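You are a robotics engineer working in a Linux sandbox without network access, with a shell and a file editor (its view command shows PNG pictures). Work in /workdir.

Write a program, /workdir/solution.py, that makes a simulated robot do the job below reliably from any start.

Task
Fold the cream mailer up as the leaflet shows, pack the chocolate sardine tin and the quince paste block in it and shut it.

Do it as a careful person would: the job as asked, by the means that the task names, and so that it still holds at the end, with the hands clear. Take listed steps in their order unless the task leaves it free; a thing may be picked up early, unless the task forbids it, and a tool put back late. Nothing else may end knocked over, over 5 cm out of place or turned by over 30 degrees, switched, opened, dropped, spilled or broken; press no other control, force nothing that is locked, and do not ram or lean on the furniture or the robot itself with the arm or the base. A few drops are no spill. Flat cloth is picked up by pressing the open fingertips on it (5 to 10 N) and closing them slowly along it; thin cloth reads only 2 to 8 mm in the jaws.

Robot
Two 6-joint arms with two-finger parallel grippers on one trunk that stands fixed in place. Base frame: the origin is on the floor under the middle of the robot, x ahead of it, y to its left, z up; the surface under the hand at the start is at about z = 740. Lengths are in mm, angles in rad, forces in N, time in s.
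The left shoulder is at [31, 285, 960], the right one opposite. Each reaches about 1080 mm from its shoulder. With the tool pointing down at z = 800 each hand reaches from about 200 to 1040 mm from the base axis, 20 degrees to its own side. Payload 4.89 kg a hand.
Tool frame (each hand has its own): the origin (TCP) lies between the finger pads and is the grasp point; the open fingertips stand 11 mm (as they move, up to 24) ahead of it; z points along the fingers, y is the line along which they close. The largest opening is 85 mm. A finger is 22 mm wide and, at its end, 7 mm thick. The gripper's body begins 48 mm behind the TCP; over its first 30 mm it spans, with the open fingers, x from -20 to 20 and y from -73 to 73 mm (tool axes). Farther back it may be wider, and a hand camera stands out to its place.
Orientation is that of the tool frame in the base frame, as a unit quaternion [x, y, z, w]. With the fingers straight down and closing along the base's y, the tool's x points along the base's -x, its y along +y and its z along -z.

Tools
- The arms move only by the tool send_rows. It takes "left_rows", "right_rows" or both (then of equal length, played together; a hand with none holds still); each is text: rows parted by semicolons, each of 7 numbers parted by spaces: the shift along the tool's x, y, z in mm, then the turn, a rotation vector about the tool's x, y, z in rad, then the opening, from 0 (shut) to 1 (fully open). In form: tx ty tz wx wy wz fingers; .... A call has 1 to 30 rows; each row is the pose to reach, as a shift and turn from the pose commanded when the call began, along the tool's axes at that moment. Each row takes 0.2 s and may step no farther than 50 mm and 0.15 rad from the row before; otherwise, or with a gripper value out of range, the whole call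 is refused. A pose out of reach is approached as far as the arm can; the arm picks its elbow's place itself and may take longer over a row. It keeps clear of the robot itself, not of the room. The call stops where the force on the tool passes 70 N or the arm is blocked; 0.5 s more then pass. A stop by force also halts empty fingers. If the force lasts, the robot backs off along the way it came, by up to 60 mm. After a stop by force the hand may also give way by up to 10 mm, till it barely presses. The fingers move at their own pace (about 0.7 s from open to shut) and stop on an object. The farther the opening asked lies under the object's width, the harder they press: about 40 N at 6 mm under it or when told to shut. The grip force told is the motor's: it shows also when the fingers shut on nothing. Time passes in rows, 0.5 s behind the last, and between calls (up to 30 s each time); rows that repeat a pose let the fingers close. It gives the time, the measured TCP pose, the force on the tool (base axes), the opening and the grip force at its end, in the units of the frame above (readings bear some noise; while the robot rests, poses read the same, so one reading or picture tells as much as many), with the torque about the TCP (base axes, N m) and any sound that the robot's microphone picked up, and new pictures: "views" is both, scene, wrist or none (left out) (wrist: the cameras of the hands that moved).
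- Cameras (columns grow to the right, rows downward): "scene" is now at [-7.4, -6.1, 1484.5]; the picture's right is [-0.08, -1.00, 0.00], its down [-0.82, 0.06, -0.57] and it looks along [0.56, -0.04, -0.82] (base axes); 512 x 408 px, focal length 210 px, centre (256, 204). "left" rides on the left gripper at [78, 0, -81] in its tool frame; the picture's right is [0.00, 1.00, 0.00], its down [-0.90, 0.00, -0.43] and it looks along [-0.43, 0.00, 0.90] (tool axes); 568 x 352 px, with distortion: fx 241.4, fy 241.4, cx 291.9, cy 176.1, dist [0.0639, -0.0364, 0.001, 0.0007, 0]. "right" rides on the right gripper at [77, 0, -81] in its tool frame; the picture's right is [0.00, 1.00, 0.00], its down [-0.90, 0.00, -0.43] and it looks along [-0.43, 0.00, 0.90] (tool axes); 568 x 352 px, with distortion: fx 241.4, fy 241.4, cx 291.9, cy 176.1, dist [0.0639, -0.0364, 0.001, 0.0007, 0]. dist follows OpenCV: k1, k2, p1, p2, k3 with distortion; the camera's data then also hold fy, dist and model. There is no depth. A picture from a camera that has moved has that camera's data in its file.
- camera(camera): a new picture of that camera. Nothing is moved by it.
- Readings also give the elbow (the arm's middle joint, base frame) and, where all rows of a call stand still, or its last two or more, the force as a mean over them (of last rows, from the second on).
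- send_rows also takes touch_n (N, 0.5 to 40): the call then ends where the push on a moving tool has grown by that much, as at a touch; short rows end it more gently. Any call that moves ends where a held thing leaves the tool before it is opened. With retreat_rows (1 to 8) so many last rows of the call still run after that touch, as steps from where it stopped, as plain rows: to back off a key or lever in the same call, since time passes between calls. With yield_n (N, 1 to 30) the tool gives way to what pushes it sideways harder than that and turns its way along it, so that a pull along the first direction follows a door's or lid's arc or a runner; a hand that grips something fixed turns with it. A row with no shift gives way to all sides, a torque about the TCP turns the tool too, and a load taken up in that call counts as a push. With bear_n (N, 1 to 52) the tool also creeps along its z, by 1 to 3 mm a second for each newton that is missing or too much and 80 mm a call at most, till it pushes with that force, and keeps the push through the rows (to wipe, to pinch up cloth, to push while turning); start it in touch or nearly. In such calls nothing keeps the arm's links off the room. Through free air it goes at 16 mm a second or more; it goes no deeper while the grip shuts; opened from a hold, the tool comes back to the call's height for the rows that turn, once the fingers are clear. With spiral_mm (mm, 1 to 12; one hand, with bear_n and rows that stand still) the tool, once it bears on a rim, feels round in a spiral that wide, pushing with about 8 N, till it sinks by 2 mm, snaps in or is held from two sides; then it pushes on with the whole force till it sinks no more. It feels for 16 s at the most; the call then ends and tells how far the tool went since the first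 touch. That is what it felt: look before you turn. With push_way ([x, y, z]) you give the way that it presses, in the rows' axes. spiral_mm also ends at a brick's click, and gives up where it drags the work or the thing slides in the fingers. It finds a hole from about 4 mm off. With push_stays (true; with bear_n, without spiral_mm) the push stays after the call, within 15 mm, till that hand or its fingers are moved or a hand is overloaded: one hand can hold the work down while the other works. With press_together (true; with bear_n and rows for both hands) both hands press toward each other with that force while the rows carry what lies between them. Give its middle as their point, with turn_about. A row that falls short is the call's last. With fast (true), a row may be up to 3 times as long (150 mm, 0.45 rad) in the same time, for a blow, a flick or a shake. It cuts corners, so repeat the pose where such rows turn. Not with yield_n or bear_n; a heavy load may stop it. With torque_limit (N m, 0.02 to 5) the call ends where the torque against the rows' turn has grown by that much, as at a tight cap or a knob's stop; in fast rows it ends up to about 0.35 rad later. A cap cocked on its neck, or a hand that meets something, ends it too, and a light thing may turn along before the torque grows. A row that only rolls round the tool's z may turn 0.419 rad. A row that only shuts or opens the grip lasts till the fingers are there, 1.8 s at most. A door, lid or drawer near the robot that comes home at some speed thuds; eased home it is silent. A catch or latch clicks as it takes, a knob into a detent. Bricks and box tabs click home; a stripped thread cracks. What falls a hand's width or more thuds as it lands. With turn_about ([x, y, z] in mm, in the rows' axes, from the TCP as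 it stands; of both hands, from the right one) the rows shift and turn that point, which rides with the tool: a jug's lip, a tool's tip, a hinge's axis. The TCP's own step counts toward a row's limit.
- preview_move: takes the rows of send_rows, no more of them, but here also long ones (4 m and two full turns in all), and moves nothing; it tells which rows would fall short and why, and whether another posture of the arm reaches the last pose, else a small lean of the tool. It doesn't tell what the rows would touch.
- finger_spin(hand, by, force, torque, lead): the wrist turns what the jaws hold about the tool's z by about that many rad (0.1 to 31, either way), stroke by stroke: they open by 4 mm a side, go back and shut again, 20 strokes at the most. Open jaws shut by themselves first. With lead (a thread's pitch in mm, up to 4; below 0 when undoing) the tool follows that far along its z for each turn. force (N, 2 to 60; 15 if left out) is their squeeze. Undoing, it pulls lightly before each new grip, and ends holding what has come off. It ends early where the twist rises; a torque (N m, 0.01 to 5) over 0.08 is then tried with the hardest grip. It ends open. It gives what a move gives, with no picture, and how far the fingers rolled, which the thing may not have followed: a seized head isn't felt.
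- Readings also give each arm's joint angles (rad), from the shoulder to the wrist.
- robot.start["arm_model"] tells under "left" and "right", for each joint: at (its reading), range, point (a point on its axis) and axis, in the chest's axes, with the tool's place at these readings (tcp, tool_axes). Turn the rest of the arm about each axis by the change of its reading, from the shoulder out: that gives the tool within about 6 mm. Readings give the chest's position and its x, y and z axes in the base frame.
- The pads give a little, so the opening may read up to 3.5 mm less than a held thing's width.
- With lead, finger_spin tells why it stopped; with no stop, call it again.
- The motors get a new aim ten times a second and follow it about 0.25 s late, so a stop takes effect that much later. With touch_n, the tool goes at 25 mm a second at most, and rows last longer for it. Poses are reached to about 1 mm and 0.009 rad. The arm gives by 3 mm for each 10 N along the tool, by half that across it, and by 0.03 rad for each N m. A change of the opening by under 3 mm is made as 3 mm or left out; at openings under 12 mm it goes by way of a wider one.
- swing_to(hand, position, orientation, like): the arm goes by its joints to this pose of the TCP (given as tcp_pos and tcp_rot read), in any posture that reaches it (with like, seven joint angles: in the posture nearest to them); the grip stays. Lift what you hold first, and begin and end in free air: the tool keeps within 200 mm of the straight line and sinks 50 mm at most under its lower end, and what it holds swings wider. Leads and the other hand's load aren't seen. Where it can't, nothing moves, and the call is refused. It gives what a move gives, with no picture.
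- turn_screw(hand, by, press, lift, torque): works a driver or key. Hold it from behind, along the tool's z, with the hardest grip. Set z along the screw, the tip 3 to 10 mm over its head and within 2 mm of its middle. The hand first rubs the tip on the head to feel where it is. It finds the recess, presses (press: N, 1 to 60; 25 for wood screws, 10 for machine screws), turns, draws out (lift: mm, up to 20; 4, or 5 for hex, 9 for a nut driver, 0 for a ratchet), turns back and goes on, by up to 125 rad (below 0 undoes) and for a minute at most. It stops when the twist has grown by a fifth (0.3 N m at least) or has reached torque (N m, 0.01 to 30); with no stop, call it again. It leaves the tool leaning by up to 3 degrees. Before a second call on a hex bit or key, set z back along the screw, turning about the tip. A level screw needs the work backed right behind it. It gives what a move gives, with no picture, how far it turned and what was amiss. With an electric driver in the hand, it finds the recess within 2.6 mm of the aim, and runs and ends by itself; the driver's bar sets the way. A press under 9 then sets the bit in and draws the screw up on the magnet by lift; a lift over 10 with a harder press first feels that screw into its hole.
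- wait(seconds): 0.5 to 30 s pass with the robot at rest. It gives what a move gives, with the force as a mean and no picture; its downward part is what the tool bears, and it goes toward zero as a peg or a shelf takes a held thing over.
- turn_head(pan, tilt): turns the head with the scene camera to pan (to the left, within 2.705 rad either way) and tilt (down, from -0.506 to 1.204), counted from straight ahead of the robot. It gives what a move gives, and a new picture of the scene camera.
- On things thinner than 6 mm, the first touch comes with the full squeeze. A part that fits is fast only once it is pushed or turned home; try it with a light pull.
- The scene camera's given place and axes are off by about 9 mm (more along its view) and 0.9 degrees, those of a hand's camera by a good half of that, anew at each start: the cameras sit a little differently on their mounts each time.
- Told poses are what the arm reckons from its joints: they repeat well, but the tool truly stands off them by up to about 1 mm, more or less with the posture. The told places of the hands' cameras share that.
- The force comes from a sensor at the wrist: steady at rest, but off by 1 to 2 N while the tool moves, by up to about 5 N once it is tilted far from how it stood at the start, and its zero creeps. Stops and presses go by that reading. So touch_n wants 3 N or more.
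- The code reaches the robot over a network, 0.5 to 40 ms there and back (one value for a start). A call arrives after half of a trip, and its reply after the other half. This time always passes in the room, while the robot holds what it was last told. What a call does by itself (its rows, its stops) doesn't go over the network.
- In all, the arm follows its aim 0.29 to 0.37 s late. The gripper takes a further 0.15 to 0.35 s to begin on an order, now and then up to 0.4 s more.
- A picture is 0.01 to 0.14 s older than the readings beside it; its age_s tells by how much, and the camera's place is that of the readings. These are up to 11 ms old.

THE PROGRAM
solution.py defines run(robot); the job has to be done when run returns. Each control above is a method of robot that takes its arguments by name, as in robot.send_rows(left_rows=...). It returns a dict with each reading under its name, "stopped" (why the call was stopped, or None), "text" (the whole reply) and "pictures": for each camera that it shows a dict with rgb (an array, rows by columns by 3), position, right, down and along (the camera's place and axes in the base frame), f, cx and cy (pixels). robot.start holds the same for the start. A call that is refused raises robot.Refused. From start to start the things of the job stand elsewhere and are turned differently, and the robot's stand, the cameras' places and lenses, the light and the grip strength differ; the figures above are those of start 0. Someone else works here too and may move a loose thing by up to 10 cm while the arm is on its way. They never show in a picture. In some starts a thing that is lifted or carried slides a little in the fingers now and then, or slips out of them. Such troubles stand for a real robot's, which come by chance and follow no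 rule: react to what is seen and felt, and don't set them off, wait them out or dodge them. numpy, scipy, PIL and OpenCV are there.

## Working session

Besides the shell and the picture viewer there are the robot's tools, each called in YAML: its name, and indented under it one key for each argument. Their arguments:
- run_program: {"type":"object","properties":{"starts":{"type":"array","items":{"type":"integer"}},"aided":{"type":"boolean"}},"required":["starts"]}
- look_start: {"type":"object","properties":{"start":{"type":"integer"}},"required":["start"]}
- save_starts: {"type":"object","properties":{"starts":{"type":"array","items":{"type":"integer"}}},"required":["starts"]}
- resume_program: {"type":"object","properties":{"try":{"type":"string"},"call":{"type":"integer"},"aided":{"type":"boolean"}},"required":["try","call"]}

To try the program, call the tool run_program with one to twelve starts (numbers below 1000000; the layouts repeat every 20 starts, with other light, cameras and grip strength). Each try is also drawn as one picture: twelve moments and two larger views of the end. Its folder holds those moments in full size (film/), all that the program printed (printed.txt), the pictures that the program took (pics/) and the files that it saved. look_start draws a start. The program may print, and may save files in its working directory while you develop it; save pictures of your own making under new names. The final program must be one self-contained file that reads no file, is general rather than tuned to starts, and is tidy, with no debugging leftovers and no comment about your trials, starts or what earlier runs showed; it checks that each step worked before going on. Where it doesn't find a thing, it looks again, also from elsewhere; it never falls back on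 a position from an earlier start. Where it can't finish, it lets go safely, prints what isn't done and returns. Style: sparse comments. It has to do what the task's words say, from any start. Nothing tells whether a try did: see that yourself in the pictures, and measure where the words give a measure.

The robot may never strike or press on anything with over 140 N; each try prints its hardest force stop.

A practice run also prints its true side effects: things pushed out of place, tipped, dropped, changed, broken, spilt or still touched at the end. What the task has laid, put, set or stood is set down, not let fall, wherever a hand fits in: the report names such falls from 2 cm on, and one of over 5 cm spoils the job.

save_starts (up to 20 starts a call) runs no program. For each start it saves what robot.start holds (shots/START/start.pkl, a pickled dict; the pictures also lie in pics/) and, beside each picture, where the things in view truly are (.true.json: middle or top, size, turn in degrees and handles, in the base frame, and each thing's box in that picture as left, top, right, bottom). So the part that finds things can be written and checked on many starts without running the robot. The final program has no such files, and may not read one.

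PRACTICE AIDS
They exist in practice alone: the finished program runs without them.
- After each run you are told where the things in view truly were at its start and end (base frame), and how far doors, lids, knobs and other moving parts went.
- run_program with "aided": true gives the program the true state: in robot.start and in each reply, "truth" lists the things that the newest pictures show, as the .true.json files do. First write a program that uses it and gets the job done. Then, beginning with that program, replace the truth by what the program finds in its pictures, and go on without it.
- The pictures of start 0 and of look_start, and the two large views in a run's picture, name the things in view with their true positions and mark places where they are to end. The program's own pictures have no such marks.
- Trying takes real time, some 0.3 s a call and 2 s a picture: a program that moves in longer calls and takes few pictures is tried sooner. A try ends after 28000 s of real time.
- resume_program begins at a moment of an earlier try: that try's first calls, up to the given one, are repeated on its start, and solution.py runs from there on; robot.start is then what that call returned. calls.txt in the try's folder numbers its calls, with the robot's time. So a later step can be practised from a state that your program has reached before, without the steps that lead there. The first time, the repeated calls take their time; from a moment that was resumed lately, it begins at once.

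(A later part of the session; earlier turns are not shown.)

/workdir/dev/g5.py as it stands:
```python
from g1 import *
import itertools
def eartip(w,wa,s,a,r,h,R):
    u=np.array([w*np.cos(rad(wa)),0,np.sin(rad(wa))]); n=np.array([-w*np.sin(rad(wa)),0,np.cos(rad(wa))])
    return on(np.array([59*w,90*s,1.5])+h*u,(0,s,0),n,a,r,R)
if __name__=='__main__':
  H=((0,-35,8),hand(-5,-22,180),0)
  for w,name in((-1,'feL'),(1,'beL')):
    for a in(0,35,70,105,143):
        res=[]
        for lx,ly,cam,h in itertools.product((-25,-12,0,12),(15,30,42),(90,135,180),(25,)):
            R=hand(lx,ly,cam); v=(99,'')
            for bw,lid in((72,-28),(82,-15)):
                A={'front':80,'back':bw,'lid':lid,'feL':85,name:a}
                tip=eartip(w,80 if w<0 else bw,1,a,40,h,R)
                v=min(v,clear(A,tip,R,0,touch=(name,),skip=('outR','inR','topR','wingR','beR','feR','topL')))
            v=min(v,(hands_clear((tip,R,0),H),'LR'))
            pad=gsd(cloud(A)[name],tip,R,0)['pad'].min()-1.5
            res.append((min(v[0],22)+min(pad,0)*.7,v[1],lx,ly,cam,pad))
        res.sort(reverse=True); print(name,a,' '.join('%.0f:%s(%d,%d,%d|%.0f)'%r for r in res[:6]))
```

View /workdir/runs/045_start11/film.png

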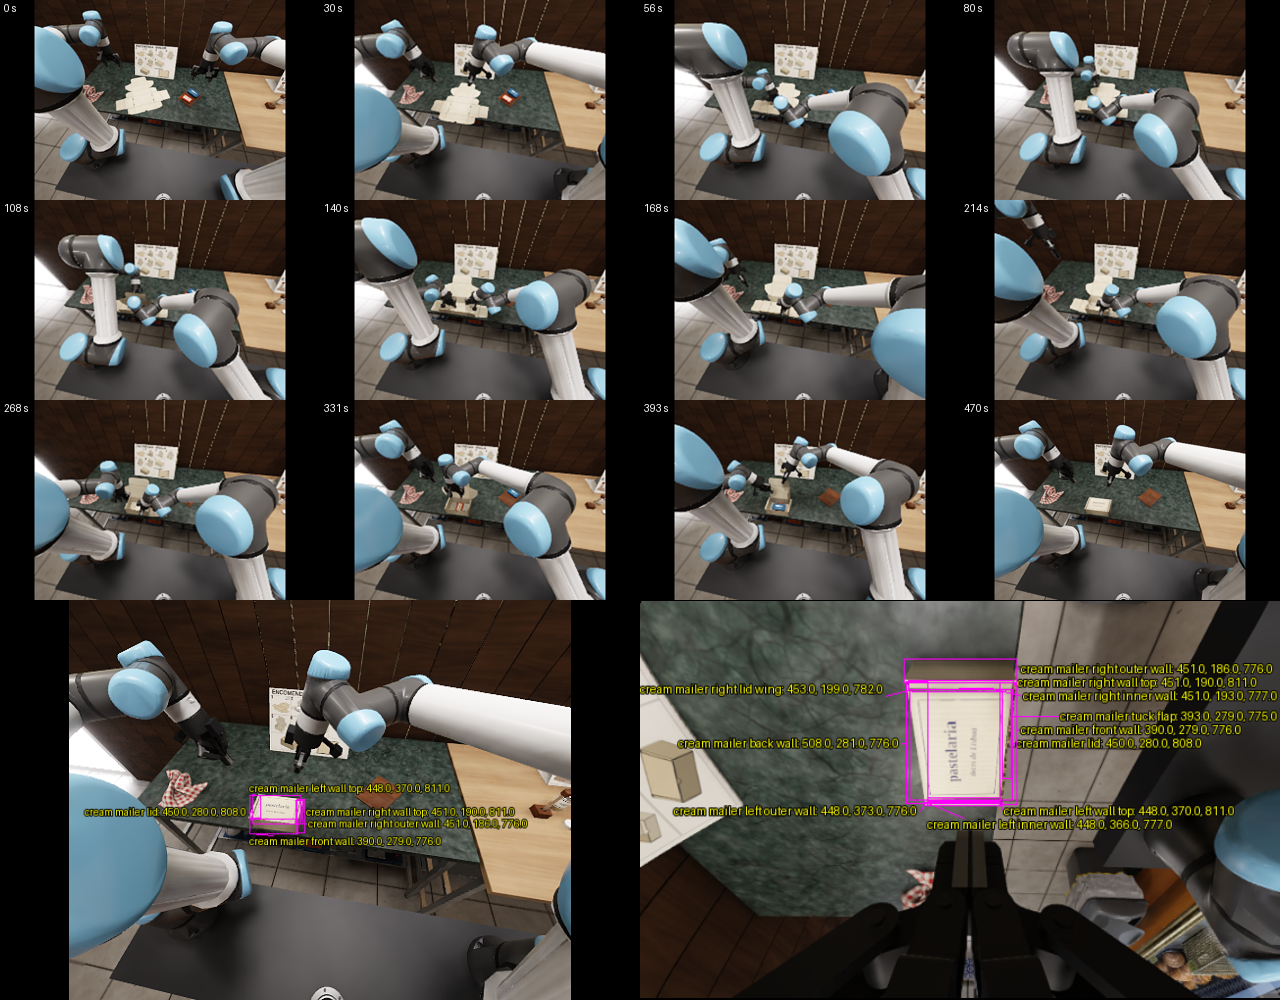

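```bash
cd /workdir && cat dev/g6.py | head -30; cat dev/geo.py | head -120; cat runs/045_start11/printed.txt; grep -n "heard" -B3 -A3 runs/045_start11/log.txt | head -40
```

```text
from g5 import *
CANON=[(367,231,0),(361,219,0),(342,135,0),(351,104,0),(381,80,0),(446,290,0),(453,276,0),(455,184,0)]
def arms(**poses):
    w=(99,'')
    t=np.linspace(0,1,8)[:,None]
    for lay in CANON:
        C={}
        for h,p in poses.items():
            q,e=reach(h,lay,*p); r,C[h]=arm_report(h,q)
            if e>1: return (-99,'ik')
            def leaf(P):
                d=P[:,[0,2]]-[foot(lay),740]; u=np.array([.589,.808]); k=np.clip(d@u,0,328)
                return (np.linalg.norm(d-k[:,None]*u,axis=1)*np.where((d@[-.808,.589]<0)&(d[:,1]<265),-1,1)).min()
            r['leaf']=min((leaf(C[h][n][0]+(C[h][n][1]-C[h][n][0])*t)-C[h][n][2],n) for n in('fore','w1','w2','w3','cam','grip'))
            for k,v in r.items(): w=min(w,(v[0]-(26 if k=='self' else 0),h[0]+v[1]))
        if len(C)==2:
            v=pair(C['left'],C['right']); w=min(w,(v[0]-26,'P'+v[1]))
    return w
if __name__=='__main__':
  from multiprocessing import Pool
  H=((0,-35,8),hand(-5,-22,180),0)
  def f(a):
    w,name,a,lx,ly,cam=a
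    R=hand(lx,ly,cam); v=(99,'')
    for bw,lid in((72,-28),(82,-15)):
        A={'front':80,'back':bw,'lid':lid,'beL':80,name:a}
        tip=eartip(w,80 if w<0 else bw,1,a,40,25,R)
        v=min(v,clear(A,tip,R,0,touch=(name,),skip=('outR','inR','topR','wingR','beR','feR','topL')))
    v=min(v,(hands_clear((tip,R,0),H),'LR'))
    pad=gsd(cloud(A)[name],tip,R,0)['pad'].min()-1.5
import numpy as np, pickle, json, cv2
from scipy.spatial.transform import Rotation as Rot
rad=np.radians
def unit(v):
    v=np.asarray(v,float); return v/np.linalg.norm(v)
def axes(z,x):
    z=unit(z); x=unit(np.asarray(x,float)-z*np.dot(x,z)); return np.c_[x,np.cross(z,x),z]
def turn(axis,deg): return Rot.from_rotvec(unit(axis)*rad(deg)).as_matrix()
def tip_ahead(g): return 11+0.92*(np.sqrt(57.15**2-(42.5*g-4.9)**2)-43)
def hand(lx,ly,cam):
    "tool whose wrist leans lx deg toward +x and ly deg toward +y; camera toward azimuth cam"
    a=np.hypot(lx,ly)
    R=axes([0,0,-1],[np.cos(rad(cam)),np.sin(rad(cam)),0])
    return R if a==0 else turn([-ly,lx,0],a)@R
def rect(x0,x1,y0,y1): return [(x0,y0),(x1,y0),(x1,y1),(x0,y1)]
PAN={'base':(None,None,None,rect(-59,59,-93,93)),'front':('base',(-59,0),(-1,0),rect(-128,-59,-90,90)),'back':('base',(59,0),(1,0),rect(59,128,-90,90)),
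 'lid':('back',(128,0),(1,0),rect(128,242.5,-82.5,82.5)),'tuck':('lid',(242.5,0),(1,0),[(242.5,-77),(285,-77),(299,-71),(305,-57),(305,57),(299,71),(285,77),(242.5,77)])}
for s,n in((1,'L'),(-1,'R')):
    f=lambda P,k=1:[(k*x,s*y) for x,y in P]
    ear=[(62,90),(126,90),(124,119),(109,144.5),(62,144.5)]
    PAN['fe'+n]=('front',(0,90*s),(0,s),f(ear,-1)); PAN['be'+n]=('back',(0,90*s),(0,s),f(ear))
    PAN['wing'+n]=('lid',(0,82.5*s),(0,s),f([(130,82.5),(233,82.5),(213,141),(178,141),(155,128),(140,112),(132,96)]))
    PAN['out'+n]=('base',(0,93*s),(0,s),f(rect(-60.5,60.5,93,162))); PAN['top'+n]=('out'+n,(0,162*s),(0,s),f(rect(-56.5,56.5,162,169)))
    PAN['in'+n]=('top'+n,(0,169*s),(0,s),f([(-56.5,169),(56.5,169),(53.3,235),(-53.3,235)]))
def frames(A):
    F={}
    for n,(par,h,d,_) in PAN.items():
        if par is None: F[n]=(np.eye(3),np.zeros(3)); continue
        R=turn([d[1],-d[0],0],A.get(n,0)); h=np.array([*h,1.5]); P,t=F[par]
        F[n]=(P@R,t+P@(h-R@h))
    return F
GR={}
for n,(_,_,_,poly) in PAN.items():
    poly=np.array(poly,np.float32); pts=[]
    for a,b in zip(poly,np.roll(poly,1,0)):
        k=int(np.linalg.norm(a-b)/3)+2; pts+=list(a+(b-a)*np.linspace(0,1,k)[:,None])
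    lo,hi=poly.min(0),poly.max(0)
    pts+=[(x,y) for x in np.arange(lo[0],hi[0],7) for y in np.arange(lo[1],hi[1],7) if cv2.pointPolygonTest(poly,(float(x),float(y)),False)>0]
    GR[n]=np.c_[np.array(pts),np.full(len(pts),1.5)]
def cloud(A):
    return {n:GR[n]@R.T+t for n,(R,t) in frames(A).items()}
def sbox(q,lo,hi):
    lo,hi=np.array(lo,float),np.array(hi,float); d=np.abs(q-(lo+hi)/2)-(hi-lo)/2
    return np.linalg.norm(np.maximum(d,0),axis=1)+np.minimum(d.max(1),0)
def slink(q,a,b,r,hx):
    a,b=np.array(a,float),np.array(b,float); p=q[:,1:]-a; t=np.clip(p@(b-a)/((b-a)@(b-a)),0,1)
    d=np.c_[np.linalg.norm(p-t[:,None]*(b-a),axis=1)-r,np.abs(q[:,0])-hx]
    return np.linalg.norm(np.maximum(d,0),axis=1)+np.minimum(d.max(1),0)
def gsd(P,tip,R,g,pads=True):
    "signed distance of points to the hand, by part"
    q=(P-tip)@R; q[:,2]*=-1; q[:,1]=np.abs(q[:,1]); w=42.5*g; e=23.8-tip_ahead(g); yk=57+11*g; hk=88+4*g
    d={'link':np.minimum.reduce([sbox(q,(-13,w,42),(13,w+28,54)),slink(q,(w+25,48),(yk,hk),7,13),slink(q,(yk,hk),(30,107-e),7,13),slink(q,(w+7,44),(13,100-e),6,20)]),
       'body':np.minimum(sbox(q,(-25,-38,88-e),(25,38,130-e)),np.maximum(np.hypot(q[:,0],q[:,1])-38,np.maximum(122-e-q[:,2],q[:,2]-320))),
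       'box':sbox(q,(-57,-18,110-e),(-30,18,147-e)),
       'cam':np.minimum(sbox(q,(65,-21,113-e),(100,21,143-e)),sbox(q,(35,-8,133-e),(70,8,160-e)))}
    if pads: d['pad']=np.minimum(sbox(q,(-11,w,0),(11,w+6.5,38)),sbox(q,(-8,w,7),(8,w+13,42)))
    return d
def clear(A,tip,R,g=0,touch=(),skip=()):
    best=(1e9,'')
    for n,P in cloud(A).items():
        if n in skip: continue
        for k,d in gsd(P,np.array(tip,float),R,g,n not in touch).items():
            best=min(best,(d.min()-1.5,n+'/'+k))
    return best
def hand_points(tip,R,g):
    w=42.5*g; e=23.8-tip_ahead(g); yk=57+11*g; hk=88+4*g; Q=[]
    for s in(1,-1):
        for x in(-1,1):
            for (a,b,hx) in (((w+6,0),(w+13,38),11),((w+30,46),(yk+6,hk),13),((yk+6,hk),(37,125),13),((w+7,44),(13,100),20)):
                Q+=[(x*hx,s*(a[0]+(b[0]-a[0])*t),a[1]+(b[1]-a[1])*t) for t in np.linspace(0,1,6)]
        Q+=[(x,s*21,h-e) for x in(65,82,100) for h in(113,128,143)]+[(-57,s*18,h-e) for h in(110,128,147)]
    Q+=[(38*np.cos(a),38*np.sin(a),h) for a in np.arange(0,6.28,.52) for h in range(122,321,22)]
    Q=np.array(Q); Q[:,2]*=-1
    return Q@R.T+tip
def hands_clear(a,b):
    return min(min(d.min() for d in gsd(hand_points(*a),np.array(b[0],float),b[1],b[2]).values()),min(d.min() for d in gsd(hand_points(*b),np.array(a[0],float),a[1],a[2]).values()))
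AM=pickle.load(open('/workdir/shots/0/start.pkl','rb'))['arm_model']
J=[0,1,3,4,5,6]
class Arm:
    def __init__(s,h):
        m=AM[h]; s.h=h; s.at=np.array(m['at'])[J]; s.rng=np.array(m['range'])[J]; s.pt=np.array(m['point'])[J]+[0,0,960]; s.ax=np.array(m['axis'])[J]; s.ax/=np.linalg.norm(s.ax,axis=1)[:,None]
        s.tcp=np.array(m['tcp'])+[0,0,960]; s.R0=np.array(m['tool_axes']).T
        s.K=[np.array([[0,-a[2],a[1]],[a[2],0,-a[0]],[-a[1],a[0],0]]) for a in s.ax]
    def fk(s,q):
        R=np.eye(3); t=np.zeros(3); P=[];A=[]
        for p,a,K,d in zip(s.pt,s.ax,s.K,q-s.at):
            P.append(R@p+t); A.append(R@a); Q=np.eye(3)+np.sin(d)*K+(1-np.cos(d))*K@K; t=t+R@(p-Q@p); R=R@Q
        return R@s.tcp+t,R@s.R0,np.array(P),np.array(A)
    def ik(s,p,R,q):
        q=q.copy()
        for _ in range(40):
            t,Q,P,A=s.fk(q); e=np.r_[p-t,300*Rot.from_matrix(R@Q.T).as_rotvec()]
            if np.abs(e).max()<.05: break
            Jm=np.vstack([np.cross(A,t-P).T,300*A.T]); d=np.linalg.solve(Jm.T@Jm+25*np.eye(6),Jm.T@e); q+=d*min(1,.3/np.abs(d).max()); q[2]=max(q[2],.1)
        return q,np.abs(e).max()
    def caps(s,q):
        t,R,P,A=s.fk(q); z=R[:,2]; w=t-242*z; sh=P[1]; side=unit((sh-P[0])*[1,1,0]); el=P[2]
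        u=unit(w-P[4])
        return {'base':(P[0]-[0,0,160],P[0]+[0,0,20],62),'sho':(P[0],sh+side*20,62),'upper':(sh,el+side*131,55),'elbow':(el,el+side*150,60),'fore':(el,P[3],42),
                'w1':(P[3]-side*15,P[4],41),'w2':(P[4]-u*15,w,41),'w3':(w-z*15,t-100*z,40),'cam':(t-105*z+R[:,0]*40,t-105*z+R[:,0]*82,24),'grip':(t-68*z+R[:,1]*45,t-68*z-R[:,1]*45,22)}
def segd(a,b,c,d):
    t=np.linspace(0,1,14)[:,None]; P=a+(b-a)*t; k=np.clip((P-c)@(d-c)/((d-c)@(d-c)),0,1)[:,None]
    return np.linalg.norm(P-c-k*(d-c),axis=1).min()
ARMS={h:Arm(h) for h in('left','right')}
def arm_report(h,q):
    a=ARMS[h]; C=a.caps(q); out={}
    out['joint']=min((min(q[i]-a.rng[i,0],a.rng[i,1]-q[i])*200,'q%d'%i) for i in range(6))
    out['sing']=min((abs(np.sin(q[4]))*200-30,'wrist'),((q[2]-.25)*200,'stretch'))
    out['self']=min((segd(*C[m][:2],*C[n][:2])-C[m][2]-C[n][2],m+'-'+n) for m,ns in(('base',('w1','w2','w3','cam','grip')),('sho',('w1','w2','w3','cam','grip')),('upper',('w1','w2','w3','cam','grip')),('fore',('w3','cam','grip'))) for n in ns)
    t=np.linspace(0,1,8)[:,None]
    out['plat']=min((sbox(C[n][0]+(C[n][1]-C[n][0])*t,(-130,-550,740),(150,550,797.5)).min()-C[n][2],n) for n in('fore','w1','w2','w3','cam','grip'))
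    out['table']=min((min(C[n][0][2],C[n][1][2])-C[n][2]-770,n) for n in('fore','w1','w2'))
    return out,C
def pair(CL,CR):
    return min((segd(*a[:2],*b[:2])-a[2]-b[2],m+'-'+n) for m,a in CL.items() if m not in('base','sho') for n,b in CR.items() if n not in('base','sho'))
LAY=[]
for i in range(20):
    for t in json.load(open(f'/workdir/shots/{i}/pics/000_scene.true.json'))['things']:
        if t['name']=='cream mailer': LAY.append((t['centre'][0],t['centre'][1],t['yaw']+90))
GRID=[(x,y,0) for x in(330,370,410,460) for y in(80,150,220,290)]
target 453.0 0 62.57826081334229 121.1253746292982
floor 0.4 1.0/0 -0.0/0 0.2/0 -0.3/1 0.2/1 0.3/4 0.4/7
  #107 heard: click, click
  #125 heard: click, click
quince paste block [85.0, 55.0, 21.0] -123.0
grip 55.2 20.0
weight [-0.27122465  0.53454391 -1.61      ]
  #139 stopped in row 5 (right hand): the force on the tool changed by as much as was asked; the commanded pose now lies on the row's line, as far along as the tool got
[ 3.66067323 -0.39373474 13.        ] -179.0
chocolate sardine tin [106.0, 58.0, 21.0] -130.0
grip 58.1 19.7
weight [-0.23683515  0.19393069 -0.56      ]
  #149 stopped in row 5 (right hand): the force on the tool changed by as much as was asked; the commanded pose now lies on the row's line, as far along as the tool got
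[-6.33796782 -0.22888009 34.        ] -89.0
real 874.9279260635376
2435-chest position: [-0.6, -0.3, 959.9]
2436-chest axes: [[1.0, 0.0, 0.0005], [0.0, 1.0, 0.0003], [-0.0005, -0.0003, 1.0]]
2437-head pan, tilt: [0.154, 0.909]
2438:heard: click, click
2439---- call 108
2440-time: 261.9
2441-left_tcp_pos: [452.5, 367.8, 878.0]
--
2846-chest position: [-0.6, -0.2, 959.9]
2847-chest axes: [[1.0, 0.0, 0.0004], [0.0, 1.0, 0.0002], [-0.0004, -0.0002, 1.0]]
2848-head pan, tilt: [0.154, 0.909]
2849:heard: click, click
2850---- call 126
2851-time: 298.7
2852-left_tcp_pos: [419.4, 369.9, 804.8]
```

```bash
cd /workdir && cat runs/047*/printed.txt; ls runs | tail -8; cat nt.sh; sed -n 120,200p dev/geo.py
```

```text
16 w25.6 [-0.1 91.0 21.4] [-0.4 -2.3 6.5] [-0.07 0.07 0.03] [-0.9 -2.3 4.4] [89.6, 73.7, 98.5] 0
shut w17.3 [-0.2 93.2 21.3] [-1.5 -0.8 12.4] [-0.67 0.30 0.07] [-0.7 -2.4 4.2] [90.4, 69.6, 110.4] 0
15 14 w18.8 [0.2 93.7 21.1] [-5.0 2.0 21.3] [-1.05 0.62 0.14] [-0.3 0.1 4.7] [90.4, 74.9, 105.3] 0
  #4 heard: click, click
18 12 w20.7 [0.6 94.5 20.6] [-0.3 0.3 17.0] [-1.36 0.18 0.06] [0.8 -0.8 4.4] [90.4, 80.7, 99.6] 0
21 10.5 w23.9 [0.8 95.4 20.3] [-1.5 0.3 17.9] [-1.31 0.19 0.06] [1.4 -0.5 2.2] [90.4, 82.4, 98.0] 0
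24 9 w26.0 [0.8 96.4 19.8] [-1.6 1.1 19.0] [-1.46 0.20 0.08] [0.7 -1.7 6.4] [90.4, 83.9, 96.5] 0
open w38.8 [-0.3 97.7 17.2] [0.5 -0.9 0.2] [0.09 0.07 0.07] [-0.1 -1.6 4.3] [89.6, 84.0, 95.4] 0
later w38.8 [-0.2 97.7 17.3] [0.5 -0.9 0.3] [0.13 0.04 0.06] [0.0 -1.1 3.6] [89.6, 84.0, 95.4] 0
042_start4
043_start4
044_start11
044_start12
045_start11
045_start13
046_start13
047_start13
#!/bin/bash
# nt.sh run first last : compact notes
awk -v a=$2 -v b=$3 '{n=substr($1,2)+0; if(n>=a&&n<=b)print}' runs/$1/notes.txt | sed -E 's/\.[0-9]([] ])/\1/g; s/ t0//' | sed -E "${4:-s/zzz//}"
GRID=[(x,y,0) for x in(330,370,410,460) for y in(80,150,220,290)]
def foot(lay): return lay[0]+308 if lay in LAY else max(675,lay[0]+355)
def reach(h,lay,tip,R,g=0,q=None):
    M=turn([0,0,1],lay[2]); Rw=M@R; p=np.array([lay[0],lay[1],740])+M@np.array(tip,float)-Rw[:,2]*tip_ahead(g); a=ARMS[h]
    if q is not None: return a.ik(p,Rw,q)
    q=a.at.copy(); t,Q,_,_=a.fk(q); w=Rot.from_matrix(Q.T@Rw).as_rotvec()
    for k in(.33,.66,1): q,e=a.ik(t+(p-t)*k,Q@Rot.from_rotvec(w*k).as_matrix(),q)
    return q,e
def survey(name,lays=None,**poses):
    worst={}
    for i,lay in enumerate(lays or LAY):
        C={}
        for h,p in poses.items():
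            q,e=reach(h,lay,*p); r,C[h]=arm_report(h,q)
            t=np.linspace(0,1,8)[:,None]
            def leaf(P):
                d=P[:,[0,2]]-[foot(lay),740]; u=np.array([.589,.808]); k=np.clip(d@u,0,328)
                return (np.linalg.norm(d-k[:,None]*u,axis=1)*np.where((d@[-.808,.589]<0)&(d[:,1]<265),-1,1)).min()
            r['leaf']=min((leaf(C[h][n][0]+(C[h][n][1]-C[h][n][0])*t)-C[h][n][2],n) for n in('fore','w1','w2','w3','cam','grip'))
            if e>1: r={'ik':(-e,'')}
            for k,v in r.items(): worst.setdefault(h[0].upper()+k,[]).append((*v,i))
        if len(C)==2: worst.setdefault('pair',[]).append((*pair(C['left'],C['right']),i))
    print(name,' '.join('%s=%.0f(%s@%d,n%d)'%(k,*min(v),sum(x[0]<20 for x in v)) for k,v in worst.items() if min(v)[0]<45))
if __name__=='__main__':
    print(len(LAY))
    q=np.array([0.213,0.003,2.786,2.901,1.602,0.265]); print(ARMS['left'].fk(q)[0]); r,CL=arm_report('left',q); print(r)
    r,CR=arm_report('right',np.array([0.651,1.025,1.04,1.693,1.012,0.572])); print(r,pair(CL,CR))
```

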